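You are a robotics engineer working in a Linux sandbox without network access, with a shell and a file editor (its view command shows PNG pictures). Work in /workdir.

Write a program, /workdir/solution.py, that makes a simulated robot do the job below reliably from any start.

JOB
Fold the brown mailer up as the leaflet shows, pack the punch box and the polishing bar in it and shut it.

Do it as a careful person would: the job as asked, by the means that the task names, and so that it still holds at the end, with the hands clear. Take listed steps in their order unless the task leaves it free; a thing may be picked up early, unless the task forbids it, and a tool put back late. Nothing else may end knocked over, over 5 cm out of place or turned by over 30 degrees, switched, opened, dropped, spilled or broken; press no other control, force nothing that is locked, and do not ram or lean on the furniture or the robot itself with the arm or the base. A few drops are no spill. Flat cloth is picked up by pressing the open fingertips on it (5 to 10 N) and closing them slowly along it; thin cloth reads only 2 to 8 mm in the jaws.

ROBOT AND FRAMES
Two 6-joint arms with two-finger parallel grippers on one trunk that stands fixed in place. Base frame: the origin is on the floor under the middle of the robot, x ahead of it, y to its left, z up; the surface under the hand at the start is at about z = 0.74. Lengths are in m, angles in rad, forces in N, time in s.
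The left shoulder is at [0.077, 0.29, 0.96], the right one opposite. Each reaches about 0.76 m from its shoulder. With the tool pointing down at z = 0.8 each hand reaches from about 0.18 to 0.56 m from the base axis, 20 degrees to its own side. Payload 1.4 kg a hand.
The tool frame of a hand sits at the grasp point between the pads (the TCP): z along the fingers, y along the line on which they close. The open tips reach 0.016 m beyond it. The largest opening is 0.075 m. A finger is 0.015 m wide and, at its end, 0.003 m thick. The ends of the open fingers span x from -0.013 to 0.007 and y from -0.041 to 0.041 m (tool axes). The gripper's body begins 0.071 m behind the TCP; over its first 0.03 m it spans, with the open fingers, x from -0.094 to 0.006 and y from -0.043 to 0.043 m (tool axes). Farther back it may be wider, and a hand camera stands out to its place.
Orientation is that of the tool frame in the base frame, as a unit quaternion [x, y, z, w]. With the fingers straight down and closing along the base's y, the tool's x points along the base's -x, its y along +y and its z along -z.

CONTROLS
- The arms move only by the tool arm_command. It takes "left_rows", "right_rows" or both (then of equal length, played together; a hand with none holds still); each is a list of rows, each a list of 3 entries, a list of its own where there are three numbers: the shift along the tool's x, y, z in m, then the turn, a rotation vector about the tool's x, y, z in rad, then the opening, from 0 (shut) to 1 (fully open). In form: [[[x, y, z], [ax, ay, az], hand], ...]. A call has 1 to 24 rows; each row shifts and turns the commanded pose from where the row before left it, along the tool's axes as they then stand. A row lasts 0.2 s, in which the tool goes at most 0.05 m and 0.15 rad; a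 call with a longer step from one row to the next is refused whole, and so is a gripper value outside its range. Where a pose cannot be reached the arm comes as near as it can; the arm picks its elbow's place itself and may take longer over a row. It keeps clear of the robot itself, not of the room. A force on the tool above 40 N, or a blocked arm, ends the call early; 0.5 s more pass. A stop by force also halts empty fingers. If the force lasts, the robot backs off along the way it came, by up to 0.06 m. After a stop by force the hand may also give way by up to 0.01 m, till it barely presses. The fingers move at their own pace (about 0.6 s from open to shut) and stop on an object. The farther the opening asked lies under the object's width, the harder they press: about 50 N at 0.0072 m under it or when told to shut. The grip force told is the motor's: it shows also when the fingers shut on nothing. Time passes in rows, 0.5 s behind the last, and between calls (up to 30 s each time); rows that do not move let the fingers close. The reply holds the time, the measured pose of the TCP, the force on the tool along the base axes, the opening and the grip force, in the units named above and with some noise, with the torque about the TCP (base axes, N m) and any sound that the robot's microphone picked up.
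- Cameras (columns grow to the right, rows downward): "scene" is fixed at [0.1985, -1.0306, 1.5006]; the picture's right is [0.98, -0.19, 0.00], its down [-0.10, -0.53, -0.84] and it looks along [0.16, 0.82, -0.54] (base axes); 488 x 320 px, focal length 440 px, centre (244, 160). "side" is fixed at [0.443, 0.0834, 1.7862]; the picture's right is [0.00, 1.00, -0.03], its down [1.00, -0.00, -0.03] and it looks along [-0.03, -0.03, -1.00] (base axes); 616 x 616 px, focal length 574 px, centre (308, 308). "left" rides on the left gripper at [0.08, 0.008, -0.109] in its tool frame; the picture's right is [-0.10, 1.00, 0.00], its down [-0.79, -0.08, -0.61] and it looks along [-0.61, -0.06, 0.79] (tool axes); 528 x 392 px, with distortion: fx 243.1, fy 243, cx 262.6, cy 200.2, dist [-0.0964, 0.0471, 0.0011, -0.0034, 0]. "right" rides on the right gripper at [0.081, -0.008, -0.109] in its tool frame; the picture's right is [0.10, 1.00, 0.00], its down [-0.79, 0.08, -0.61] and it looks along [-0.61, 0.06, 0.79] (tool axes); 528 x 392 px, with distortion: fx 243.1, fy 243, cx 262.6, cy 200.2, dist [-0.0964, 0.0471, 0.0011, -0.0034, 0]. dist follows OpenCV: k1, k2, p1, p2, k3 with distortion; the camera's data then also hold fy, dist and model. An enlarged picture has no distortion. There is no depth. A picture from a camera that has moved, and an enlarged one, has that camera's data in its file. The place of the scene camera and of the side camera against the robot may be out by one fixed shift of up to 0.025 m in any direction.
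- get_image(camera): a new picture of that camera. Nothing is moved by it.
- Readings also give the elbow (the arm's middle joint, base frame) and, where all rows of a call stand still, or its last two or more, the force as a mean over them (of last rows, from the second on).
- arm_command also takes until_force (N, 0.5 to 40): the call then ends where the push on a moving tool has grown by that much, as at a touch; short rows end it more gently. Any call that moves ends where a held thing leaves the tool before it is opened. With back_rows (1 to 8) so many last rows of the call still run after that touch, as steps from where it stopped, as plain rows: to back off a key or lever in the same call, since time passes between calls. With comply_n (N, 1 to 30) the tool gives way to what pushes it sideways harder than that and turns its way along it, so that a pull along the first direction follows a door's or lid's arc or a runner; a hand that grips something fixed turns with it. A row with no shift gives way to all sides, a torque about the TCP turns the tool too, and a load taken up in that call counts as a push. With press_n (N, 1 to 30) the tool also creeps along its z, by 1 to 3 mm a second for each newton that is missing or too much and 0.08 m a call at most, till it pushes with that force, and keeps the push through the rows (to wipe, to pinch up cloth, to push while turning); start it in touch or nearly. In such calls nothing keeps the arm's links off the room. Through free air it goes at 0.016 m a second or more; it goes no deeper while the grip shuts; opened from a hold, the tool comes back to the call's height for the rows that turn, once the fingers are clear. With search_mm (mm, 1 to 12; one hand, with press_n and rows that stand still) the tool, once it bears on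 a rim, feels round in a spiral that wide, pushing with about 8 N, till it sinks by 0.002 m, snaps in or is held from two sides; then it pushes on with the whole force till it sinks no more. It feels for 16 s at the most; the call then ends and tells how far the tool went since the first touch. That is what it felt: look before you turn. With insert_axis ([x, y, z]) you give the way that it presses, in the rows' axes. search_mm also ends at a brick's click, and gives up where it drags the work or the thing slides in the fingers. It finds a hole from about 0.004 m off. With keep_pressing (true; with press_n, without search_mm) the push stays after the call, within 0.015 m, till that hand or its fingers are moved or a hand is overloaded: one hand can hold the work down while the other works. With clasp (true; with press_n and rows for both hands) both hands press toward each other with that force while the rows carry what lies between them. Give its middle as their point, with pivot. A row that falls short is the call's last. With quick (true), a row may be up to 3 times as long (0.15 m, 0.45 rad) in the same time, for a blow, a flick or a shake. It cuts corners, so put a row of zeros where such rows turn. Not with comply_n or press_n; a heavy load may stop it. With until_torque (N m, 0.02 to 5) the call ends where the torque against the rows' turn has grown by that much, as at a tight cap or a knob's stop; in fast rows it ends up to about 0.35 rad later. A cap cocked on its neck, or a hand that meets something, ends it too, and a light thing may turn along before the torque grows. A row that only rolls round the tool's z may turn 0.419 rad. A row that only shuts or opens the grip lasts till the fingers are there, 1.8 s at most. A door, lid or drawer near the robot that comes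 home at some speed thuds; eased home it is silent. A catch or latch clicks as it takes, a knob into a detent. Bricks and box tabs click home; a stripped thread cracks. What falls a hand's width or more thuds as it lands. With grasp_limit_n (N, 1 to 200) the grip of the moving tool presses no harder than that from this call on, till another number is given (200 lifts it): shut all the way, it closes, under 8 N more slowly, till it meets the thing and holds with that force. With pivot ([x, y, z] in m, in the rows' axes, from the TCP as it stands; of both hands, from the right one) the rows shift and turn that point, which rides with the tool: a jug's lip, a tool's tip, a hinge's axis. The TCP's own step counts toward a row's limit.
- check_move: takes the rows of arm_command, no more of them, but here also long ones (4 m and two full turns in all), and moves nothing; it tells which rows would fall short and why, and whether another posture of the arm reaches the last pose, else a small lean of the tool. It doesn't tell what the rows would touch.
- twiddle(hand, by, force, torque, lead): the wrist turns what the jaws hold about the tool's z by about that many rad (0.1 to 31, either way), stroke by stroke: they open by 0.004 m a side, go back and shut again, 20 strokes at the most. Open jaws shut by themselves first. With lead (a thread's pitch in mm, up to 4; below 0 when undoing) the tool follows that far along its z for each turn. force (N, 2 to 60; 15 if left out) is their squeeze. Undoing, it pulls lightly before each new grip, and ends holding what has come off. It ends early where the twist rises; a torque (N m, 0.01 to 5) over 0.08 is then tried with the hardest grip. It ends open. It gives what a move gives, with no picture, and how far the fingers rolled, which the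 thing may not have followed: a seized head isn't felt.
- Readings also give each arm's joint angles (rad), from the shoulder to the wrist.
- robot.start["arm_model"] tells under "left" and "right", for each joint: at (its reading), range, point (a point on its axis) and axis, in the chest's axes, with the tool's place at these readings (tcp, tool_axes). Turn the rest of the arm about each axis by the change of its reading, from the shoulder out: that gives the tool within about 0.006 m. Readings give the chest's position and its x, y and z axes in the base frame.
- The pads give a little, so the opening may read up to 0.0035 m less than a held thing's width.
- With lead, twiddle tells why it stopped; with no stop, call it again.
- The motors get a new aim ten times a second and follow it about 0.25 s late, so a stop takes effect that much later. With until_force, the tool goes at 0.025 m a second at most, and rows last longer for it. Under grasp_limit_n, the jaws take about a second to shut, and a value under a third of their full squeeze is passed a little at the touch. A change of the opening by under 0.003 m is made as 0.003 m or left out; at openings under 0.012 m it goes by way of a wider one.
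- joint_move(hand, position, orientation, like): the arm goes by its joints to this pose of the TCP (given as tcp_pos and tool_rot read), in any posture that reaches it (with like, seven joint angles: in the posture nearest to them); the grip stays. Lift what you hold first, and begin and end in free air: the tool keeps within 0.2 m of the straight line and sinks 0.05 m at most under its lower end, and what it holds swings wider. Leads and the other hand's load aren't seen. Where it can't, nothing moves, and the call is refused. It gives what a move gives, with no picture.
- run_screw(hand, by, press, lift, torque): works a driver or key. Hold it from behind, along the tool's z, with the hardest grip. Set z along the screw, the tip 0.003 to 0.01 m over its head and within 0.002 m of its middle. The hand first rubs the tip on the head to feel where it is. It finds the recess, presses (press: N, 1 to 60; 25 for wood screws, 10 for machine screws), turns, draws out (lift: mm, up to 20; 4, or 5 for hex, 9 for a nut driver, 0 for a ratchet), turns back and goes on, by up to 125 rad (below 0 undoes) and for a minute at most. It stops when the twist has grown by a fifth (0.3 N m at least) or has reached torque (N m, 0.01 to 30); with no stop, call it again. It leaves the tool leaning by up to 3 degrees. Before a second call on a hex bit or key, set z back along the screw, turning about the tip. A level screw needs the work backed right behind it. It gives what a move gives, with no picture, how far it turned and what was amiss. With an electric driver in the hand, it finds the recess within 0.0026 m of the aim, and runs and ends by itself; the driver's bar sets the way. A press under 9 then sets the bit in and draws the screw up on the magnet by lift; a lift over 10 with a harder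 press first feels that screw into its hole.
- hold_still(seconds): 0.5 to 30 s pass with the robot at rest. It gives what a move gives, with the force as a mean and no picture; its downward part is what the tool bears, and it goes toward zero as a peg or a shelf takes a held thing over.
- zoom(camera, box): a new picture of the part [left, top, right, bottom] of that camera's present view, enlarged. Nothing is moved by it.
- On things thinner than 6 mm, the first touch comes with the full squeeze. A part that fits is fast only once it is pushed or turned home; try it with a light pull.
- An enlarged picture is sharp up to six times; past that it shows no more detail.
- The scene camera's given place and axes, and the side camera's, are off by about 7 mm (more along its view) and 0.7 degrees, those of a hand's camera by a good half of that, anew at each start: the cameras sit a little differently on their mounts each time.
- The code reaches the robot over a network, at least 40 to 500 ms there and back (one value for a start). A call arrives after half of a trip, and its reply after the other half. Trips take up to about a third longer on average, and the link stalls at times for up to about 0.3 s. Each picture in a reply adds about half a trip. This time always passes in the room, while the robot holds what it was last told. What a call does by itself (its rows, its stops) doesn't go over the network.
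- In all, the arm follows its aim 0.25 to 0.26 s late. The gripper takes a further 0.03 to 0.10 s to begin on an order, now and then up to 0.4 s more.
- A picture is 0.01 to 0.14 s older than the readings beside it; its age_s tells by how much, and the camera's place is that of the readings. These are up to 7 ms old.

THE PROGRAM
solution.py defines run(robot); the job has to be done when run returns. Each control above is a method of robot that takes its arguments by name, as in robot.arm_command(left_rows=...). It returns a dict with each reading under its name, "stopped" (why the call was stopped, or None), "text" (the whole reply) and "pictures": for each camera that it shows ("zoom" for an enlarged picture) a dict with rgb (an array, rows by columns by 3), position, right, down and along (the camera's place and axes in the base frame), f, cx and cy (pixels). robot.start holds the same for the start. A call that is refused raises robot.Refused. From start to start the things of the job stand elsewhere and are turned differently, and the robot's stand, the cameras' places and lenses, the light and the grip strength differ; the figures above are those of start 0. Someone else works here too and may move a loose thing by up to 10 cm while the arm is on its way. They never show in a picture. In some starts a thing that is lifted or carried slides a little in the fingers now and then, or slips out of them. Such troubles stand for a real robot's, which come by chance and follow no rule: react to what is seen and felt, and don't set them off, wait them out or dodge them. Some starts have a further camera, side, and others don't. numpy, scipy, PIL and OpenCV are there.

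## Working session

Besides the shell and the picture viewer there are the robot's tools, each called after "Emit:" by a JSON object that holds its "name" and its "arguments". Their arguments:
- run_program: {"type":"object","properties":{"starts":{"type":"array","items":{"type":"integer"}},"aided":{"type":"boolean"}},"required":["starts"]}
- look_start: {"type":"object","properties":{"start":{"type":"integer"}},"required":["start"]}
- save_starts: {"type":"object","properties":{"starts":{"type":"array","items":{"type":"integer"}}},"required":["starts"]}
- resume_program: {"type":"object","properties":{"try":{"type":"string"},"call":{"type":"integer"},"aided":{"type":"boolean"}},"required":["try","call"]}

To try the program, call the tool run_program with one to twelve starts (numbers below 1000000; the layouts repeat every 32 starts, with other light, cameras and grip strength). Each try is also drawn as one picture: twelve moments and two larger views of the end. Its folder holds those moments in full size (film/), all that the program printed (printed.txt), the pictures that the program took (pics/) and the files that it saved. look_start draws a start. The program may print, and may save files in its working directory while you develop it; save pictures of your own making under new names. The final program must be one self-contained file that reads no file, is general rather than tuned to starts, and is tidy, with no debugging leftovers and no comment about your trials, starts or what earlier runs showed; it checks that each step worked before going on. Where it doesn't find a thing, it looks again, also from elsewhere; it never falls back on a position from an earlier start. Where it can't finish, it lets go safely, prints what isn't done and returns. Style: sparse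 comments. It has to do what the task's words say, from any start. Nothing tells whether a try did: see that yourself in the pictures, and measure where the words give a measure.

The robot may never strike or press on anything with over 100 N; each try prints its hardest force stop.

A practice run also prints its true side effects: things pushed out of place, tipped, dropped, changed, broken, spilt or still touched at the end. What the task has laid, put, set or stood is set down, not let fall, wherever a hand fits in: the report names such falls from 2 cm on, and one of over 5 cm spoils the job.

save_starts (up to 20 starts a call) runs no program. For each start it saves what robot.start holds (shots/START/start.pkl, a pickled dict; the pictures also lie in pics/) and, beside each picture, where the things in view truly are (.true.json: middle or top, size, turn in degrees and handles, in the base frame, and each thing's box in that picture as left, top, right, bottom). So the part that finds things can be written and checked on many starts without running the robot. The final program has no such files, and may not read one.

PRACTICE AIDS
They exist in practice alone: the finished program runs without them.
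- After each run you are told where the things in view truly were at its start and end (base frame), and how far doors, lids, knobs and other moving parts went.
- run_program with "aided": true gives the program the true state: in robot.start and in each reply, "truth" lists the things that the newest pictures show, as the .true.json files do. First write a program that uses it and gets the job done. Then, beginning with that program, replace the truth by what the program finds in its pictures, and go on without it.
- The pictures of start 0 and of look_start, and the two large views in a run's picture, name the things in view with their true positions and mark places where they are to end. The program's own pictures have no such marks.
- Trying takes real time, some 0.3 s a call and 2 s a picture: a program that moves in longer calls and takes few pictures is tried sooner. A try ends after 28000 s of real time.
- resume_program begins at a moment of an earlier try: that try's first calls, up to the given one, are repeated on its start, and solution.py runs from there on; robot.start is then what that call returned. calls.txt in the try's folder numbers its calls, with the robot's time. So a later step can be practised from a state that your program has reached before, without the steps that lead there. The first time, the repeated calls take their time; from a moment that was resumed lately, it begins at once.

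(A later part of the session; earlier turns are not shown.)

```bash
cd /workdir; for r in 050 052 053 060; do echo "== $r"; cut -c1-170 runs/${r}_start15/printed.txt; done
```

```text
== 050
#50 alone box 434,38,-27 front=80 back=114 lid=30 tuck=-6 topR=2 |l [12 -63 119] e[-0 1 -4] F[-1 -1.7 -2.1] o2
#51 over box 434,39,-27 back=124 tuck=-11 |l [12 -81 100] e[-1 -2 -9] F[-1.2 -0.5 -2.8] o2
#52 over box 434,39,-27 back=134 lid=26 |l [12 -94 83] e[-1 -2 -9] F[-0.4 -0.6 -2.4] o2
#53 waited box 434,39,-27 |l [12 -94 83] e[-1 -2 -10] F[-0.3 -0.5 -2.4] o2
#54 flat box 433,37,-25 tilt1 z1 back=70 lid=24 tuck=-6 |l [12 63 161] e[-3 7 -6] F[-1.5 -1 -4.9] o2
#56 rest box 430,33,-27 tilt1 z1 lid=16 tuck=-2 |l [12 75 164] e[-2 0 -3] F[-0.2 -0.4 0.4] o2
#57 turned box 433,6,-89 tilt1 z1 |l [16 74 166] e[-2 0 -1] F[0.5 -0.4 -0.3] o2
#60 look box 433,6,-90 
#61 steady box 435,5,-90 front=84 |l [-41 -52 33] e[-2 -0 0] F[0.5 -0.1 -7.7] o3
#63 fear box 436,5,-89 fearR=44 |r [101 -32 24] e[-1 8 6] F[-2.1 1.8 -0.7] o0
#64 fear box 436,5,-89 fearR=101 |r [72 -16 24] e[-5 0 5] F[-2.6 0.6 -0.9] o0
#65 fear box 436,5,-89 fearR=163 |r [49 -36 21] e[-2 -9 0] F[-2.2 -0.9 -0.8] o0
#68 out box 435,5,-89 fearR=95
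#70 bear box 435,5,-90 tilt4 z4 front=89 back=74 bearR=43 |r [101 33 21] e[-5 -7 3] F[-1.4 -0.4 -0.2] o0
#71 bear box 435,5,-90 front=84 bearR=100 |r [72 22 26] e[-6 -3 4] F[-1.8 0.9 -0.5] o0
#72 bear box 436,5,-89 back=70 bearR=154 |r [47 32 16] e[-2 6 4] F[-1.3 1.7 -0.6] o0
#75 out box 436,5,-89 bearR=89
#79 look box 436,5,-89 front=79
#80 steady box 438,6,-89 front=85 |r [41 -51 33] e[2 1 0] F[-0.8 0.3 -8.2] o3
#82 fear box 439,6,-89 fearL=46 |l [-102 -30 23] e[1 9 5] F[2.8 1.9 -1.6] o0
#83 fear box 439,6,-89 fearL=105 |l [-72 -14 23] e[6 1 4] F[1.7 0.2 -0.5] o0
#84 fear box 439,6,-89 fearL=163 |l [-48 -36 20] e[3 -9 -1] F[0.5 -1.7 -0.1] o0
#87 out box 439,6,-89 fearL=95
#89 bear box 438,7,-89 tilt5 z5 front=90 back=77 bearL=38 |l [-102 35 21] e[4 -5 2] F[1.7 -0.8 -0.4] o0
#90 bear box 438,7,-89 front=85 back=76 bearL=103 |l [-71 21 25] e[6 -4 3] F[1.6 0.7 -0.4] o0
#91 bear box 438,6,-89 back=67 bearL=158 |l [-47 34 18] e[2 7 5] F[1.9 1.9 -1.6] o0
#94 out box 438,6,-89 bearL=91
#98 look box 438,6,-89 front=79
#99 ear box 440,3,-89 tilt3 z3 |l [-77 38 39] e[0 1 0] F[-0 0.2 -0.6] o2
#100 tilt box 444,4,-86 tilt15 z13 back=87 bearL=89 |l [-76 13 50] e[-0 -1 -1] F[0 0.1 0.7] o2
#101 under box 444,5,-86 tilt15 z13 |r [190 6 4] e[1 -2 -2] F[-0.7 0.3 -0.1] o0
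#102 down box 443,5,-86 outerR=9 topR=6 innerR=5 |r [187 7 21] e[-1 -2 1] F[-0.7 -0.2 0.7] o0 |l [-77 21 30] e[-3 -2 -2] F[0.2 0.9 -12.9] o2
#103 up box 430,18,-98 tilt3 z5 back=89 bearL=102 outerL=2 outerR=73 topR=-5 innerR=-7 wingR=-4 |r [104 22 88] e[14 -6 -16] F[-5.5 0.7 -0.3] o0 |l [-71 19 30] e[-4 -3 -3]
#104 open box 431,31,-101 tilt4 z6 fearL=102 bearL=107 outerR=72 innerR=-5 |r [128 27 71] e[12 -11 -14] F[-4.5 0.9 0.4] o60
#105 over box 430,50,-103 back=87 fearL=95 bearL=112 outerR=69 topR=4 innerR=3 wingR=-6 |r [128 31 20] e[27 -7 -23] F[-5.9 2.5 -6.8] o66 |l [-63 21 29] e[-26 -2 -3] F[3.5
#106 more box 430,50,-103 lid=9 |r [136 33 19] e[35 -5 -22] F[-3.1 0.8 -3.2] o56 |l [-63 21 29] e[-26 -2 -3] F[3.5 -2.2 -10.2] o2
#108 alone box 443,113,-106 back=78 lid=15 outerR=41 topR=2 innerR=2 wingR=0 |r [191 38 19] e[28 -10 -22] F[-1.7 0.5 -1.7] o56
#109 down box 449,123,-107 outerR=35 |r [204 43 17] e[29 -6 -17] F[-0.5 0.7 -1.6] o38
#110 near box 459,146,-109 back=76 |r [207 49 19] e[6 -4 -6] F[-0.7 1 -1.7] o25
    35.0 1.0 1.0 0.1
#111 squeezed box 459,146,-109 |r [213 50 16] e[6 -5 -6] F[-0.6 0.6 -1.2] o1
    35.0 1.0 1.0 0.0
#112 eased box 459,146,-109 |r [213 50 16] e[6 -5 -6] F[-0.6 0.6 -1.2] o1
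    35.0 1.0 1.0 0.2
#113 pushed box 459,146,-109 |r [230 32 -5] e[22 -23 -21] F[0.5 1.2 -25.6] o1
    35.0 1.0 1.0 0.0
#114 open box 459,146,-109 |r [212 51 12] e[4 -4 -4] F[-0.7 1.2 -1.3] o30
    35.0 1.0 1.0 0.0
#116 squeezed box 459,147,-109 |r [210 51 16] e[3 -4 -6] F[0.5 -0.5 1 ] o0
    35.3 1.0 1.0 41.1
#117 eased box 459,147,-109 |r [210 51 16] e[3 -4 -6] F[0.5 -0.5 1 ] o0
    35.3 1.0 1.0 40.9
#118 pushed box 459,147,-109 |r [227 34 -3] e[18 -22 -19] F[-0.1 1.8 -23 ] o0
    35.3 1.0 1.0 40.8
Traceback (most recent call last):
  File "solution.py", line 250, in run
    try: main(b)
         ~~~~^^^
  File "solution.py", line 447, in main
    B=look(b,h); side(b,B); B=B.to(back=90); seat(b,B); lock(b,seen(b,h))
                                             ~~~~^^^^^
  File "solution.py", line 379, in seat
    b.run(h,b.line(h,W(F=Z3),f=8)+b.line(h,W(g=.4),W(),W(),W()),grasp_limit_n=200); S('open')
    ~~~~~^^^^^^^^^^^^^^^^^^^^^^^^^^^^^^^^^^^^^^^^^^^^^^^^^^^^^^^^^^^^^^^^^^^^^^^^^
  File "solution.py", line 212, in run
    def run(s,h,rows,**opt): return s.play(opt,**{h:rows})
                                    ~~~~~~^^^^^^^^^^^^^^^^
  File "solution.py", line 205, in play
    r=s.take(s.robot.arm_command(**a,**opt))
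             ~~~~~~~~~~~~~~~~~~~^^^^^^^^^^^
Refused: row 1 steps farther than a row can; nothing moved
== 052
#115 open box 437,1,-85 front=80 back=83 lid=7 fearL=95 bearL=91 fearR=89 bearR=89 outerR=90 topR=70 innerR=108 |r [74 1 22] e[-2 2 5] F[-0.4 2 -3.8] o20
    89.7 69.8 108.5 0.1 0.0205
#116 light box 437,1,-85 innerR=111 |r [74 0 22] e[-1 2 5] F[-0.5 2.1 -4.1] o9
    90.0 69.0 111.0 8.9 0.0091
#117 pushed box 437,1,-85 topR=78 innerR=102 |r [77 -3 2] e[1 -1 -12] F[1 3 -17.8] o9
    89.6 77.8 102.5 9.4 0.0091
#119 open box 435,1,-86 |r [74 5 18] e[-1 3 1] F[0.1 0.3 -0.9] o20
    89.6 76.5 102.6 0.0 0.0201
#120 light box 435,1,-86 |r [74 4 18] e[-1 2 1] F[0 0.5 -1 ] o9
    89.7 76.7 103.6 31.5 0.0087
#121 pushed box 435,1,-86 |r [76 1 14] e[1 -0 -0] F[-0.4 7.9 -25.7] o9
    89.7 77.0 103.3 32.1 0.0087
#123 open box 435,1,-85 topR=76 |r [74 4 21] e[-1 3 4] F[-0.4 1.6 -3 ] o20
    89.6 76.2 102.9 0.0 0.0205
#124 light box 435,1,-85 |r [75 3 21] e[-1 3 4] F[-0.5 1.7 -3.2] o9
    89.7 76.4 103.9 33.6 0.0087
#125 pushed box 435,1,-85 |r [76 1 16] e[0 -0 2] F[-0.5 8.8 -27.2] o9
    89.7 76.6 103.7 33.1 0.0087
#127 open box 435,1,-85 |r [76 2 14] e[0 1 0] F[-0.3 0.7 -1.3] o30
    89.6 75.8 103.3 0.0 0.0296
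EXTRA {'heard': 'click'}
#129 press box 435,1,-85 topR=82 innerR=97 |r [74 -4 59] e[1 -4 -5] F[0.3 6 -25 ] o0
#130 locked box 435,1,-85 tilt2 z2 back=88 lid=3
#133 look box 434,-1,-86 front=88 lid=11
#134 lid box 433,-1,-86 tilt1 z1 |r [55 43 103] e[-1 -1 1] F[-0.7 0.6 -0.5] o2
#136 tilt box 437,0,-94 tilt13 z12 lid=14 |r [56 17 121] e[-0 -2 -2] F[-0 0.2 0.4] o2
#137 under box 437,-1,-94 tilt13 z12 |l [-191 26 4] e[0 -1 -2] F[0.2 0.1 0.3] o0
#139 down box 436,0,-94 tilt3 z3 lid=6 outerL=8 topL=6 innerL=6 |l [-188 27 21] e[0 -1 0] F[0.8 0.1 0.4] o0 |r [57 49 99] e[2 -1 -3] F[0.7 -3 -9.1] o2
#140 up box 435,-1,-93 tilt3 z3 outerL=87 |l [-78 10 103] e[4 -3 -1] F[0.9 0.3 -0.7] o0 |r [57 48 99] e[2 -2 -3] F[0.7 -3 -9.2] o2
#141 open box 435,-1,-93 tilt3 z3 outerL=90 topL=9 innerL=8 |l [-93 11 87] e[5 -2 3] F[1.5 0.9 -1.3] o60
#142 over box 435,-1,-93 tilt1 z1 lid=2 topL=98 innerL=12 |l [-70 4 33] e[-6 -7 -10] F[1.1 1.9 -5.5] o64 |r [57 47 99] e[2 -3 -3] F[0.3 -2.7 -9.5] o2
#143 down box 436,0,-94 fearL=93 innerL=51 |l [-75 6 28] e[-10 -4 -6] F[-1.9 -0 -1.8] o38 |r [57 46 100] e[2 -4 -3] F[0.5 -2.7 -9.5] o2
#144 near box 436,0,-94 innerL=56 |l [-69 6 29] e[-2 2 4] F[-0 1.2 -3.2] o25
    89.6 98.5 55.9 1.7 0.0251
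#145 squeezed box 436,0,-94 topL=82 innerL=84 |l [-72 6 28] e[2 2 6] F[0.2 1.6 -3.4] o17
    90.4 81.5 84.1 30.2 0.0171
#146 open box 436,0,-94 fearL=89 bearL=89 topL=89 innerL=75 |l [-72 8 25] e[3 4 8] F[0.1 2 -4.4] o20
    88.9 89.3 74.8 1.2 0.0201
#147 light box 436,0,-94 topL=69 innerL=111 |l [-76 7 25] e[-1 3 8] F[0.7 2.3 -5.1] o9
    90.0 69.4 110.7 22.3 0.0087
EXTRA {'heard': 'click'}
#148 pushed box 436,0,-94 lid=1 topL=82 innerL=99 |l [-78 5 16] e[-3 1 2] F[0.5 8.1 -26.9] o9
    90.0 81.6 98.8 23.7 0.0091
#150 open box 436,0,-94 innerL=97 |l [-76 6 17] e[-2 2 3] F[0.7 1.2 -3.4] o30
    89.6 82.0 97.2 0.1 0.03
#152 press box 436,0,-94 topL=95 innerL=84 |l [-74 -0 59] e[-2 -4 -6] F[-0.3 5.7 -24.5] o0
#153 locked box 436,0,-94 
== 053
#156 present box 418,-37,-70 front=89 back=90 fearL=89 bearL=89 outerL=90 topL=95 innerL=84 fearR=89 bearR=89 outerR=90 topR=83 innerR=96 |r [58 45 101] e[-2 -1 -2] F[0.7
punch box 0.3 35 -6
held 0.0369 26.6
#160 over box 418,-37,-70 |l [-2 1 53] e[-9 -3 -10] F[0.3 0 1.3] o36
{'name': 'punch box', 'centre': [0.415, -0.033, 0.797], 'size': [0.105, 0.036, 0.017], 'yaw': 112.0, 'tilt': 14, 'foot_top_z': [0.783, 0.81]}
#161 down box 418,-38,-70 |l [4 5 11] e[-2 -1 2] F[2 0.7 -5.7] o36
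#163 out box 417,-38,-70 |l [4 -57 117] e[-2 0 -2] F[-1.4 -0.7 1.6] o43
{'name': 'punch box', 'centre': [0.422, -0.038, 0.751], 'size': [0.105, 0.036, 0.017], 'yaw': 112.0, 'tilt': 0, 'foot_top_z': [0.743, 0.76]}
#168 look box 440,0,-90 lid=10
#169 lid box 441,0,-90 |l [-56 38 101] e[-0 -1 -1] F[1.1 0.7 -1.5] o2
#173 present box 421,36,-109 lid=1 |l [-57 45 100] e[3 1 -2] F[-0.6 -2.8 -10.5] o2
polishing bar 0.3 35 6
held 0.0369 26.1
#177 over box 420,36,-110 wingR=20 |r [-4 0 59] e[3 -1 -4] F[-1 0.3 -0.2] o36
{'name': 'polishing bar', 'centre': [0.419, 0.036, 0.802], 'size': [0.095, 0.036, 0.017], 'yaw': 68.0, 'tilt': 18, 'foot_top_z': [0.788, 0.817]}
#178 down box 420,36,-110 |r [-8 3 28] e[-1 -0 3] F[-1.7 0.5 -5 ] o36
#180 out box 420,36,-110 |r [-6 -61 117] e[-0 0 -1] F[0.5 -0.4 1.1] o43
{'name': 'polishing bar', 'centre': [0.426, 0.038, 0.768], 'size': [0.095, 0.036, 0.017], 'yaw': 68.0, 'tilt': 0, 'foot_top_z': [0.76, 0.777]}
#184 present box 427,1,-83 |l [-58 44 99] e[-2 -1 -3] F[-0 -2.7 -10.2] o2
#186 tuck box 424,3,-85 tuck=14 wingL=3 |r [26 40 182] e[4 -4 -8] F[-0.8 -4.2 -1.2] o0 |l [-59 47 100] e[-4 2 -3] F[0.5 1.2 -11 ] o2
#187 tuck box 422,3,-87 wingL=5 |r [25 47 179] e[4 7 -1] F[-0.9 -4.1 -4 ] o15 |l [-58 45 100] e[-2 -0 -3] F[-0.4 -0.2 -10.5] o3
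#188 tuck box 422,3,-87 tuck=20 |r [26 64 165] e[5 19 4] F[-1.6 -2.3 -6.1] o44 |l [-58 41 99] e[-2 -4 -4] F[-0.2 -2.1 -10.2] o3
#189 tuck box 422,3,-86 back=91 tuck=16 |r [30 75 143] e[9 29 8] F[-2.5 -1.4 -2.9] o40 |l [-57 41 99] e[-2 -5 -3] F[-0.1 -3.5 -10.2] o3
#190 tuck box 422,3,-86 tuck=10 |r [25 67 134] e[4 19 10] F[-1.8 -1.5 -1.9] o17 |l [-57 42 99] e[-2 -4 -3] F[-0.2 -2.5 -10.2] o2
#191 waited box 422,3,-86 |r [25 67 134] e[4 19 11] F[-1.8 -1.5 -1.9] o17
#193 out box 413,0,-87 lid=-2 tuck=6
#195 wing box 415,-1,-86 |r [95 40 86] e[-5 -17 -3] F[-0 0.1 0.1] o0 |l [-59 47 100] e[0 -6 -3] F[0.7 0.9 -10.8] o2
#196 wing box 415,-1,-86 wingR=46 |r [86 38 88] e[-4 -10 -1] F[-2.5 -0.5 -0.2] o15 |l [-57 46 100] e[2 -7 -3] F[1.6 0.2 -10.4] o2
#197 wing box 415,-2,-85 wingL=3 wingR=100 |r [61 42 89] e[-9 -9 0] F[-1.9 1.3 0.3] o45 |l [-57 46 99] e[2 -8 -3] F[2.5 -1.3 -10.5] o2
#198 wing box 416,-2,-85 wingR=148 |r [43 52 90] e[-2 -0 1] F[-1.6 1.6 -0.6] o38 |l [-57 45 99] e[1 -8 -3] F[0.5 -2.3 -10.5] o2
#199 wing box 417,-2,-84 wingR=172 |r [39 50 88] e[3 -4 -1] F[-2.4 1.9 -0.8] o15 |l [-57 46 99] e[1 -7 -3] F[-0.2 -1.6 -10.8] o2
#200 kept box 417,-3,-84 back=89 wingL=1 |r [39 47 84] e[2 -9 -7] F[-1 -0.2 -7.5] o5
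#203 wing box 418,-2,-84 wingL=21 |l [-100 38 90] e[5 -9 1] F[1.3 -1.6 -0.7] o0 |r [41 47 85] e[3 -7 -7] F[-2.2 2.3 -7.9] o5
#204 wing box 418,-2,-84 wingL=58 |l [-88 28 90] e[6 -11 1] F[1.4 -1.4 -0.9] o15 |r [39 46 85] e[1 -8 -6] F[-3.1 1.7 -7.7] o5
#205 wing box 418,-2,-84 wingL=95 |l [-67 35 90] e[8 -10 1] F[1.5 0.9 -0.2] o45 |r [38 46 85] e[0 -9 -6] F[-3.4 -0.2 -7.6] o5
#206 wing box 418,-1,-85 wingL=137 |l [-47 45 91] e[3 -2 2] F[1.4 1.5 -1.7] o38 |r [39 46 84] e[1 -9 -7] F[-1.3 -1.5 -7.5] o5
#207 wing box 419,-1,-85 wingL=163 |l [-42 46 89] e[-1 -4 -0] F[2.7 1.6 -2 ] o15 |r [39 47 85] e[1 -7 -7] F[-0.6 -0.6 -7.6] o5
#208 waited box 419,-1,-85 |l [-41 46 89] e[-1 -4 -0] F[2.8 1.7 -1.9] o15
#210 out box 419,-1,-85 wingL=94
ERR no ik left [0.4966 0.0899 0.9575]
== 060
  wing 28 44 true 37 er-1 F3.3 0.0
  wing 61 58 true 50 er-2 F2.1 0.1
  wing 75 73 true 66 er-0 F2.3 0.2
  wing 90 92 true 88 er1 F2.5 0.2
  wing 105 103 true 101 er-1 F2.2 0.1
#191 squeezed box 424,0,-83 front=90 back=90 fearL=89 bearL=89 outerL=90 topL=94 innerL=85 fearR=89 bearR=89 outerR=90 topR=83 innerR=96 wingR=160 |r [43 44 97] e[4 -2 -1
#194 out box 424,0,-83 wingR=91
#195 shut box 424,0,-83 |r [17 50 181] e[-1 -1 -1] F[-0.3 0.3 -0.3] o2
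#196 bent box 424,0,-83 tuck=72 |r [18 20 162] e[0 1 2] F[0.3 -0.6 0.6] o2 |l [-58 44 98] e[-2 -3 -4] F[-0.2 -2.4 -10.1] o2
#197 open box 424,0,-83 tuck=70 |r [20 10 151] e[-0 0 1] F[1 -2.3 -1.2] o33
  tuck 87 82 true 82 er-0 F6.2 0.0
  tuck 99 95 true 98 er-1 F6.4 0.1
  tuck 112 110 true 117 er-3 F6.6 0.2
  tuck 124 123 true 132 er-4 F6.7 0.3
#202 waited box 424,0,-83 tuck=132 |r [23 15 119] e[3 3 3] F[-0.9 1.9 -3.7] o33
#203 eased box 424,0,-83 lid=-2 tuck=74 |r [18 13 157] e[-2 -0 1] F[0 -0 0] o32
#205 held box 424,0,-83 tuck=66 |r [18 31 161] e[-0 0 2] F[0 -0.2 0.3] o2
#206 swapped box 424,-1,-83 |r [17 29 158] e[-0 -1 -2] F[0.2 -0.4 -6.5] o2
  wing 28 34 true 23 er-1 F3.3 0.0
  wing 51 51 true 44 er2 F2.9 0.2
  wing 68 65 true 59 er-1 F2.9 -0.0
  wing 82 81 true 78 er-3 F3.2 0.1
  wing 98 99 true 99 er1 F3.3 0.2
  wing 105 107 true 108 er-0 F3.2 0.1
#214 squeezed box 424,-1,-83 lid=0 wingL=160 |l [-42 42 98] e[-2 -4 -1] F[2.1 0.9 -1.5] o14
#217 out box 424,-1,-83 wingL=92
#218 alone box 424,-1,-83 lid=7
#220 pushed box 424,-1,-83 lid=23 tuck=94 |l [-22 9 129] e[-2 -3 -3] F[0.5 0.5 -2.3] o52
#221 vee box 424,-1,-83 lid=29 tuck=113 |l [-22 1 118] e[-2 -8 -2] F[1 1.2 -3.6] o36
#222 vee box 424,-1,-83 lid=43 tuck=120 |l [-22 -14 104] e[-2 -6 -5] F[0.2 0.6 -3.3] o33
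#223 vee box 424,-1,-83 lid=57 |l [-23 -23 87] e[-2 -5 -4] F[2 1.5 -5 ] o33
#224 in box 425,-1,-83 lid=72 |l [-24 -24 70] e[-3 -3 -6] F[1.1 0.8 -4.5] o36
#225 let go box 426,-1,-83 lid=68 tuck=109 |l [-23 -22 73] e[-2 -0 -3] F[0.7 0.7 -1 ] o53
#226 off box 426,-1,-83 lid=39 tuck=74 |l [-41 -22 147] e[-0 -1 1] F[-1 -0.7 0.8] o53
#227 down box 434,-7,-84 front=91 lid=86 tuck=49 |l [-6 -31 64] e[-0 1 1] F[0.3 0.1 -10.6] o0
#229 free box 434,-7,-84 lid=53 tuck=59
#230 later box 434,-7,-84 
```

```bash
cd /workdir; ls; wc -l src/*.py dev/*.py; cat src/a_geom.py src/b_mailer.py
```

```text
cal.pkl
col.pkl
col2.pkl
dev
dry.py
dry0.py
feas.py
geo.py
last.sh
lay.py
mk.sh
mont.py
off.py
old
ortho.py
pics
resume.pkl
runs
shots
solution.py
src
start0
summ.py
t.py
t2.py
t3.py
t5.py
   94 src/a_geom.py
  140 src/b_mailer.py
  191 src/c_arm.py
  253 src/d_vision.py
  184 src/e_rig.py
   41 dev/aid.py
   24 dev/arm.py
   12 dev/base.py
   13 dev/box.py
    1 dev/cal15.py
   43 dev/calfit.py
   30 dev/kin.py
    0 dev/kin_head.py
   75 dev/lib.py
    6 dev/m.py
   71 dev/model.py
   83 dev/rig.py
  200 dev/steps.py
   48 dev/tb.py
   25 dev/x_cal.py
 1534 total
"""Folds the brown mailer up, packs the punch box and the polishing bar in it and shuts it.

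Base-frame lengths are in m. Places on the mailer and finger gaps are in mm, creases and yaws in degrees.
"""
import itertools
from dataclasses import dataclass, replace

import cv2
import numpy as np
from scipy.optimize import least_squares, minimize
from scipy.sparse.csgraph import dijkstra
from scipy.spatial.distance import cdist
from scipy.spatial.transform import Rotation


class Trouble(Exception):
    """A step could not be carried through."""


# ---------------------------------------------------------------- geometry

def vec(*values):
    return np.array(values, float)


def norm(v):
    return np.linalg.norm(v, axis=-1)


def unit(v):
    return v / np.maximum(norm(v), 1e-12)[..., None]


def sin(degrees):
    return np.sin(np.radians(degrees))


def cos(degrees):
    return np.cos(np.radians(degrees))


def wrap(degrees, period=360):
    return (degrees + period / 2) % period - period / 2


def rot(vector):
    return Rotation.from_rotvec(vector).as_matrix()


def rotvec(matrix):
    return Rotation.from_matrix(matrix).as_rotvec()


def about(axis, degrees):
    return rot(axis * np.radians(degrees))


def axes_of(x, z):
    return np.stack([x, np.cross(z, x), z], -1)


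AHEAD, LEFT, UP = np.eye(3)
ZERO = np.zeros(3)
DOWN = np.diag([-1., 1., -1.])
TABLE = .74


def box_distance(points, boxes):
    """Signed distance from each point to the nearest of the boxes (axes, middle, half size)."""
    axes, middle, half = (np.array(part) for part in zip(*boxes))
    local = points.reshape(-1, 3) @ axes - middle[:, None] @ axes
    out = np.abs(local) - half[:, None]
    return (norm(np.maximum(out, 0)) + np.minimum(out.max(-1), 0)).min(0).reshape(points.shape[:-1])


def upright_box(low, high):
    return np.eye(3), (vec(*low) + high) / 2, (vec(*high) - low) / 2


def in_polygon(outline, points):
    a, b = outline[:, None], np.roll(outline, -1, 0)[:, None]
    rise = b[..., 1] - a[..., 1]
    cut = a[..., 0] + (points[:, 1] - a[..., 1]) * (b[..., 0] - a[..., 0]) / np.where(rise == 0, 1, rise)
    return (((a[..., 1] > points[:, 1]) != (b[..., 1] > points[:, 1])) & (points[:, 0] < cut)).sum(0) % 2 == 1


def shaded(eye, points, balls):
    """Which points are hidden from the eye by the balls (x, y, z, radius)."""
    ray, to = unit(points - eye), balls[:, :3] - eye
    along = ray @ to.T
    hit = (to * to).sum(1) - along ** 2 < balls[:, 3] ** 2
    return (hit & (along > 0) & (along - balls[:, 3] < norm(points - eye)[:, None])).any(1)


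# ---------------------------------------------------------------- the mailer

def cut_blank():
    """name: (parent, hinge point, hinge axis, outline) for each panel of the flat blank."""
    def both(half):
        return half + [(-u, v) for u, v in half[::-1]]

    ear = [(75, 50), (114, 50), (117.5, 53.5), (117.5, 87.7), (93.5, 102.5), (75, 103.5)]
    panels = {
        'floor': (None, (0, 0), (0, 0), both([(78, -47.5), (78, 47.5)])),
        'front': ('floor', (0, -47.5), (-1, 0),
                  both([(5.5, -96.8), (9.5, -100.8), (11, -106.3), (75, -106.3), (75, -47.5)])),
        'back': ('floor', (0, 47.5), (1, 0), both([(75, 47.5), (75, 106.5)])),
        'lid': ('back', (0, 106.5), (1, 0), both([(67, 106.5), (67, 198)])),
        'tuck': ('lid', (0, 198), (1, 0), both([(62, 198), (62, 229.5), (59.3, 239.5), (52, 246.8), (42, 249.5)]))}
    for end, sign in (('R', 1), ('L', -1)):
        for name, parent, hinge, outline in (
                ('front_ear', 'front', 75, [(u, -v) for u, v in ear]),
                ('back_ear', 'back', 75, ear),
                ('outer', 'floor', 78, [(78, -48.6), (137.3, -48.6), (137.3, 48.6), (78, 48.6)]),
                ('top', 'outer' + end, 137.3, [(137.3, -44.3), (144.2, -44.3), (144.2, 44.3), (137.3, 44.3)]),
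                ('inner', 'top' + end, 144.2, [(144.2, -44.3), (200.7, -41.5), (200.7, 41.5), (144.2, 44.3)]),
                ('wing', 'lid', 67, [(67, 107.5), (84.5, 112), (101, 125), (116.3, 146.5), (116.3, 172.5), (67, 190)])):
            panels[name + end] = (parent, (sign * hinge, 0), (0, -sign), [(sign * u, v) for u, v in outline])
    for name, (parent, point, axis, outline) in panels.items():
        outline = vec(*outline) / 1e3
        if cv2.contourArea(outline.astype('f4'), True) < 0:
            outline = outline[::-1]
        panels[name] = (parent, vec(*point, 0) / 1e3, vec(*axis, 0), outline)
    return panels


PANELS = cut_blank()
NAMES = list(PANELS)
PARENT = [NAMES.index(panel[0] or 'floor') for panel in PANELS.values()]
HINGE_POINT, HINGE_AXIS = (np.array([panel[k] for panel in PANELS.values()]) for k in (1, 2))
OUTLINE = [panel[3] for panel in PANELS.values()]
HALF_CARD = .0015


def carried_panels():
    """carried[i, j] tells whether panel j moves with the hinge of panel i."""
    carried = np.eye(len(NAMES), dtype=bool)
    for j in range(1, len(NAMES)):
        carried[:, j] |= carried[:, PARENT[j]]
    return carried


def cut_edges(step=.005):
    """Panel, place and outward normal of points along the blank's cut edges."""
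    rows = []
    for i, outline in enumerate(OUTLINE):
        for a, b in zip(outline, np.roll(outline, -1, 0)):
            count, along = max(1, round(norm(b - a) / step)), unit(b - a)
            points = a + (b - a) * ((np.arange(count) + .5) / count)[:, None]
            out = vec(along[1], -along[0])
            joined = np.any([in_polygon(other, points + out * .0004) for other in OUTLINE], 0)
            tab = (np.abs(points[:, 0]) > .2) & (np.abs(points[:, 1]) < .012)
            rows += [(i, *point, 0, *out, 0) for point in points[~joined & ~tab]]
    rows = np.array(rows)
    return rows[:, 0].astype(int), rows[:, 1:4], rows[:, 4:]


CARRIED = carried_panels()
EDGE_PANEL, EDGE_POINT, EDGE_OUT = cut_edges()


class Mailer:
    """The floor's place (x, y, yaw) and the 16 creases (0 flat, 90 folded), as a hand of one side sees them.

    Places on it are given in the flat blank: w toward that side, v toward the lid, z to the inside.
    """

    def __init__(self, state, side=-1, rock=0, lift=0):
        self.state, self.side = np.array(state, float), side
        self.pose = self.state[:3]
        turns = rot(HINGE_AXIS * np.radians(np.r_[0, self.state[3:]])[:, None])
        flat = about(UP, self.pose[2])
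        axes = [about(flat[:, 0], rock) @ flat]
        keel = vec(0, -.0475 * np.sign(rock), 0)
        origins = [vec(*self.pose[:2], TABLE + HALF_CARD + lift / 1e3) + (flat - axes[0]) @ keel]
        for i in range(1, len(NAMES)):
            parent = PARENT[i]
            axes.append(axes[parent] @ turns[i])
            origins.append(origins[parent] + (axes[parent] - axes[i]) @ HINGE_POINT[i])
        self.axes, self.origins = np.array(axes), np.array(origins)

    def index(self, panel):
        return NAMES.index(panel if panel in PANELS else panel + ('L' if self.side > 0 else 'R'))

    def __getitem__(self, panel):
        return self.state[2 + self.index(panel)]

    def of(self, hand):
        return Mailer(self.state, hand.side)

    def to(self, pose=None, rock=0, lift=0, **creases):
        state = self.state.copy()
        state[:3] = self.pose if pose is None else pose
        for panel, angle in creases.items():
            state[2 + self.index(panel)] = angle
        return Mailer(state, self.side, rock, lift)

    def toward(self, pose, part):
        step = vec(*pose) - self.pose
        return self.pose + vec(*step[:2], wrap(step[2])) * part

    def dir(self, w, v, z, panel='floor'):
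        return self.axes[self.index(panel)] @ vec(-self.side * w, v, z)

    def at(self, w, v, z, panel='floor'):
        return self.origins[self.index(panel)] + self.dir(w, v, z, panel) / 1e3

    def corners(self):
        return np.vstack([origin + outline @ axes[:, :2].T
                          for axes, origin, outline in zip(self.axes, self.origins, OUTLINE)])

    def boxes(self):
        return [(axes, origin + axes[:, :2] @ (outline.max(0) + outline.min(0)) / 2,
                 vec(*np.ptp(outline, axis=0) / 2, HALF_CARD))
                for axes, origin, outline in zip(self.axes, self.origins, OUTLINE)]

    def sight(self, eye, points, own):
        """Which points have a panel other than their own in front of them, and which have one behind."""
        covered, backed = np.zeros((2, len(points)), bool)
        length = norm(points - eye)
        for i, outline in enumerate(OUTLINE):
            start, ray = (eye - self.origins[i]) @ self.axes[i], (points - eye) @ self.axes[i]
            part = (np.sign(start[2]) * HALF_CARD - start[2]) / np.where(ray[:, 2] == 0, 1e-9, ray[:, 2])
            hit = (part > 0) & (own != i) & in_polygon(outline, start[:2] + part[:, None] * ray[:, :2])
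            nearer = (1 - part) * length > .002
            covered |= hit & nearer
            backed |= hit & ~nearer
        return covered, backed


def flat_blank(pose):
    return Mailer([*pose] + [0] * 16)
```

```bash
cd /workdir; cat src/c_arm.py
```

```text
# ---------------------------------------------------------------- the arms

Q_LOW = vec(-2.583, -1.536, .39, -1.536, .035, -2.059)
Q_HIGH = vec(3.019, 2.059, 3.054, 1.536, 3.107, 2.059)
UPPER_ARM, FOREARM, ELBOW_BEND, WRIST = .264, .2522, .2402, .074
WRIST_TO_TCP, TCP_TO_TIP = vec(.0438, 0, .1665), vec(0, 0, .016)
STIFFNESS, FRICTION = vec(80, 80, 80, 10, 10, 10), vec(.3, .55, .55, .06, .05, .05)
CAMERA_MOUNT = {1: (vec(.080, .008, -.1093), rot(np.radians([-28.45, -31.38, 91.8]))),
                -1: (vec(.080, -.008, -.1086), rot(np.radians([-30.58, -27.72, 81.1])))}
OPEN = 75
FINGER_BALLS = vec((1.5, 1.5, 11, 5), (0, 2, 2, 7), (-10, 2, 1, 6), (-1, 3, -11, 8), (-19, 3, -11, 8), (-2, 6, -27, 10),
                   (-19, 5, -27, 10), (-34, 4, -28, 8), (-4, 9, -45, 12), (-28, 8, -45, 12), (-54, 6, -45, 10),
                   (-78, 6, -54, 10)) / 1e3
BODY_BALLS = vec(*[(x, y, -80, 24) for x in (-74, -44, -14) for y in (-23, 0, 23)],
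                 *[(-43, 0, z, 33) for z in (-115, -150, -185)],
                 (15, 0, -122, 13), (42, 0, -122, 13), (86, -10, -122, 24), (86, 10, -122, 24)) / 1e3


def mount_point(side):
    return vec(.06, .3 * side, .96)


def forward(side, q):
    """TCP, tool axes and the arm's joint places; q may be a stack of postures."""
    q = np.asarray(q)[..., None]
    yaw = -side * q[..., 0, :]
    out, across = AHEAD * np.cos(yaw) + LEFT * np.sin(yaw), LEFT * np.cos(yaw) - AHEAD * np.sin(yaw)

    def link(pitch):
        return out * np.sin(pitch) + UP * np.cos(pitch)

    pitch = q[..., 1:4, :].sum(-2)
    shoulder = mount_point(side) + .02 * out
    elbow = shoulder + UPPER_ARM * link(q[..., 1, :])
    cuff = elbow + FOREARM * link(q[..., 1, :] + q[..., 2, :] - ELBOW_BEND)
    wrist = cuff + WRIST * link(pitch)
    axes = (np.stack([link(pitch + np.pi / 2), across, link(pitch)], -1)
            @ rot(-side * (q[..., 4, :] - np.pi / 2) * AHEAD) @ rot(-side * q[..., 5, :] * UP))
    return wrist + axes @ WRIST_TO_TCP, axes, (shoulder, elbow, cuff, wrist, across)


def inverse(side, tcp, axes):
    """The posture for a TCP pose, or None beyond the arm's length."""
    wrist = tcp - axes @ WRIST_TO_TCP - mount_point(side)
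    yaw = np.arctan2(wrist[1], wrist[0])
    out, across, z = vec(np.cos(yaw), np.sin(yaw), 0), vec(-np.sin(yaw), np.cos(yaw), 0), axes[:, 2]
    pitch = np.arctan2(z @ out, z[2]) % (2 * np.pi)
    reach, height = wrist @ out - .02 - WRIST * np.sin(pitch), wrist[2] - WRIST * np.cos(pitch)
    fold = (reach ** 2 + height ** 2 - UPPER_ARM ** 2 - FOREARM ** 2) / (2 * UPPER_ARM * FOREARM)
    if abs(fold) > 1:
        return None
    elbow = np.arccos(fold)
    lift = np.arctan2(reach, height) - np.arctan2(FOREARM * np.sin(elbow), UPPER_ARM + FOREARM * fold)
    x = out * np.cos(pitch) - UP * np.sin(pitch)
    return vec(-side * yaw, lift, elbow + ELBOW_BEND, pitch - lift - elbow - ELBOW_BEND,
               np.pi / 2 + side * np.arcsin(np.clip(z @ across, -1, 1)),
               -side * np.arctan2(axes[:, 0] @ np.cross(z, x), axes[:, 0] @ x))


def joint_room(q):
    return -1 if q is None else min((q - Q_LOW).min(), (Q_HIGH - q).min())


def tip_corner(axes, normal, gap=0):
    """From the middle of the fingertips to their corner that first meets a face with this normal."""
    x, y, _ = np.clip(normal @ axes / .08, -1, 1)
    return axes @ vec(1.5 - 5.5 * x, -(gap / 2 + 3) * y, 0) / 1e3


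@dataclass
class Way:
    """A waypoint: fingertips, tool axes, finger gap and the force to exert. None keeps what was."""
    tip: np.ndarray = None
    axes: np.ndarray = None
    gap: float = None
    force: np.ndarray = None

    def shifted(self, by):
        return replace(self, tip=self.tip + by)


class Hand:
    """One arm: its calibration, the waypoint it is sent to and the rows that wait to be played."""

    def __init__(self, name, side, reading):
        self.name, self.side = name, side
        self.errors = np.zeros(18)
        self.load = np.zeros((0, 4))
        self.read(reading)
        self.restart(min(OPEN, self.opening))

    def read(self, reading):
        self.tcp = vec(*reading[self.name + '_tcp_pos']), Rotation.from_quat(reading[self.name + '_tool_rot']).as_matrix()
        self.measured = inverse(self.side, *self.tcp)
        self.opening = reading[self.name + '_opening'] * 1e3

    def restart(self, gap):
        self.command, self.q, self.slack, self.rows = self.tcp, self.measured, np.zeros(6), []
        self.way = Way(*self.tool(self.q), gap, ZERO)

    def tool(self, q, errors=None):
        """True fingertips and tool axes. The errors: joint zeros, shift and turn of the arm and of its camera."""
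        errors = self.errors if errors is None else errors
        tcp, axes, _ = forward(self.side, q + errors[:6])
        tilt, base = rot(errors[9:12]), mount_point(self.side)
        return base + errors[6:9] + (tcp + axes @ TCP_TO_TIP - base) @ tilt.T, tilt @ axes

    def posture(self, tip, axes):
        tilt, base = rot(self.errors[9:12]), mount_point(self.side)
        q = inverse(self.side, base + (tip - axes @ TCP_TO_TIP - base - self.errors[6:9]) @ tilt, tilt.T @ axes)
        return None if q is None else q - self.errors[:6]

    def camera(self, q, errors=None):
        errors = self.errors if errors is None else errors
        tip, axes = self.tool(q, errors)
        place, turn = CAMERA_MOUNT[self.side]
        return tip + axes @ (place + errors[12:15] - TCP_TO_TIP), axes @ rot(errors[15:]) @ turn

    def aim(self, azimuth, lean, roll=0):
        """Tool axes: the fingers lean by so much toward an azimuth, counted from ahead toward the other side."""
        return about(UP, -self.side * azimuth) @ about(LEFT, -lean) @ DOWN @ about(UP, -self.side * roll)

    def balls(self, q, gap=None):
        """Balls (x, y, z, radius) that fill the hand, its load and the arm; q may be a stack."""
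        finger = FINGER_BALLS + vec(0, (self.way.gap if gap is None else gap) / 2e3, 0, 0)
        local = np.vstack([finger, finger * vec(1, -1, 1, 1), self.load, BODY_BALLS])
        tip, axes = self.tool(q)
        places = tip[..., None, :] + (local[:, :3] - TCP_TO_TIP) @ np.swapaxes(axes, -1, -2)
        shoulder, elbow, cuff, wrist, across = forward(self.side, q + self.errors[:6])[2]
        motor = np.cross(unit(wrist - cuff), across)
        knee = elbow + .057 * np.cross(unit(cuff - elbow), across)
        arm = [(wrist + k * motor, .038) for k in (.04, .065, .088)] + [((wrist + cuff) / 2, .034)]
        arm += [(cuff + (knee - cuff) * k, .046) for k in np.linspace(0, 1, 7)]
        arm += [(elbow + (shoulder - elbow) * k, .05) for k in np.linspace(0, 1, 5)]
        places = np.concatenate([places, np.stack([place for place, _ in arm], -2)], -2)
        radii = np.broadcast_to(np.r_[local[:, 3], [radius for _, radius in arm]], places.shape[:-1])
        return np.concatenate([places, radii[..., None]], -1)

    def jacobian(self, q):
        tips = self.tool(q + np.vstack([np.zeros(6), np.eye(6) * 1e-5]))[0]
        return (tips[1:] - tips[0]).T / 1e-5

    def lag(self):
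        """How far the fingertips are from their waypoint."""
        return self.tool(self.measured)[0] - self.way.tip

    def add(self, way):
        """Queues one row. The joints are springs, so the command leads by the force and by their friction."""
        q = self.posture(way.tip, way.axes)
        if joint_room(q) < 0:
            raise Trouble(f'the {self.name} arm cannot reach')
        self.slack = np.clip(self.slack + (q - self.q) / .004, -1, 1)
        lead = (way.force @ self.jacobian(q) + .8 * FRICTION * self.slack) / STIFFNESS
        self.rows.append((*forward(self.side, np.clip(q + lead, Q_LOW, Q_HIGH))[:2], way))
        self.q, self.way = q, way

    def line(self, *ways, step=.03):
        for way in ways:
            a = self.way
            b = replace(a, **{key: value for key, value in vars(way).items() if value is not None})
            turn = rotvec(a.axes.T @ b.axes)
            count = int(np.ceil(max(1, norm(b.tip - a.tip) / step, norm(turn) / .09, norm(b.force - a.force) / 3.5) - 1e-6))
            for k in np.arange(1, count + 1) / count:
                self.add(Way(a.tip + (b.tip - a.tip) * k, a.axes @ rot(turn * k), b.gap, a.force + (b.force - a.force) * k))

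    def pause(self, rows, **change):
        self.line(*[Way(**change)] * rows)

    def shift(self, by, step=.03):
        self.line(Way(force=ZERO), Way(self.way.tip + by), step=step)

    def withdraw(self, distance, gap=None):
        self.line(Way(gap=gap, force=ZERO))
        self.pause(2)
        self.shift(-distance * self.way.axes[:, 2])

    def swing(self, q, gap):
        """Goes to a posture in a straight line of the joints."""
        start = self.q
        tips, axes = self.tool(np.linspace(start, q, 21))
        turns = norm(rotvec(np.swapaxes(axes[:-1], 1, 2) @ axes[1:]))
        count = int(20 * max(norm(np.diff(tips, axis=0)).max() / .04, turns.max() / .125, np.abs(q - start).max() / 2.6)) + 1
        for tip, axes in zip(*self.tool(np.linspace(start, q, count + 1)[1:])):
            self.add(Way(tip, axes, gap, ZERO))

    def brace(self, other, force):
        """Leans against what the other hand's queued rows push with."""
        for _, _, way in other.rows[len(self.rows):]:
            self.add(replace(self.way, force=force - way.force * vec(.8, .8, 0)))
```

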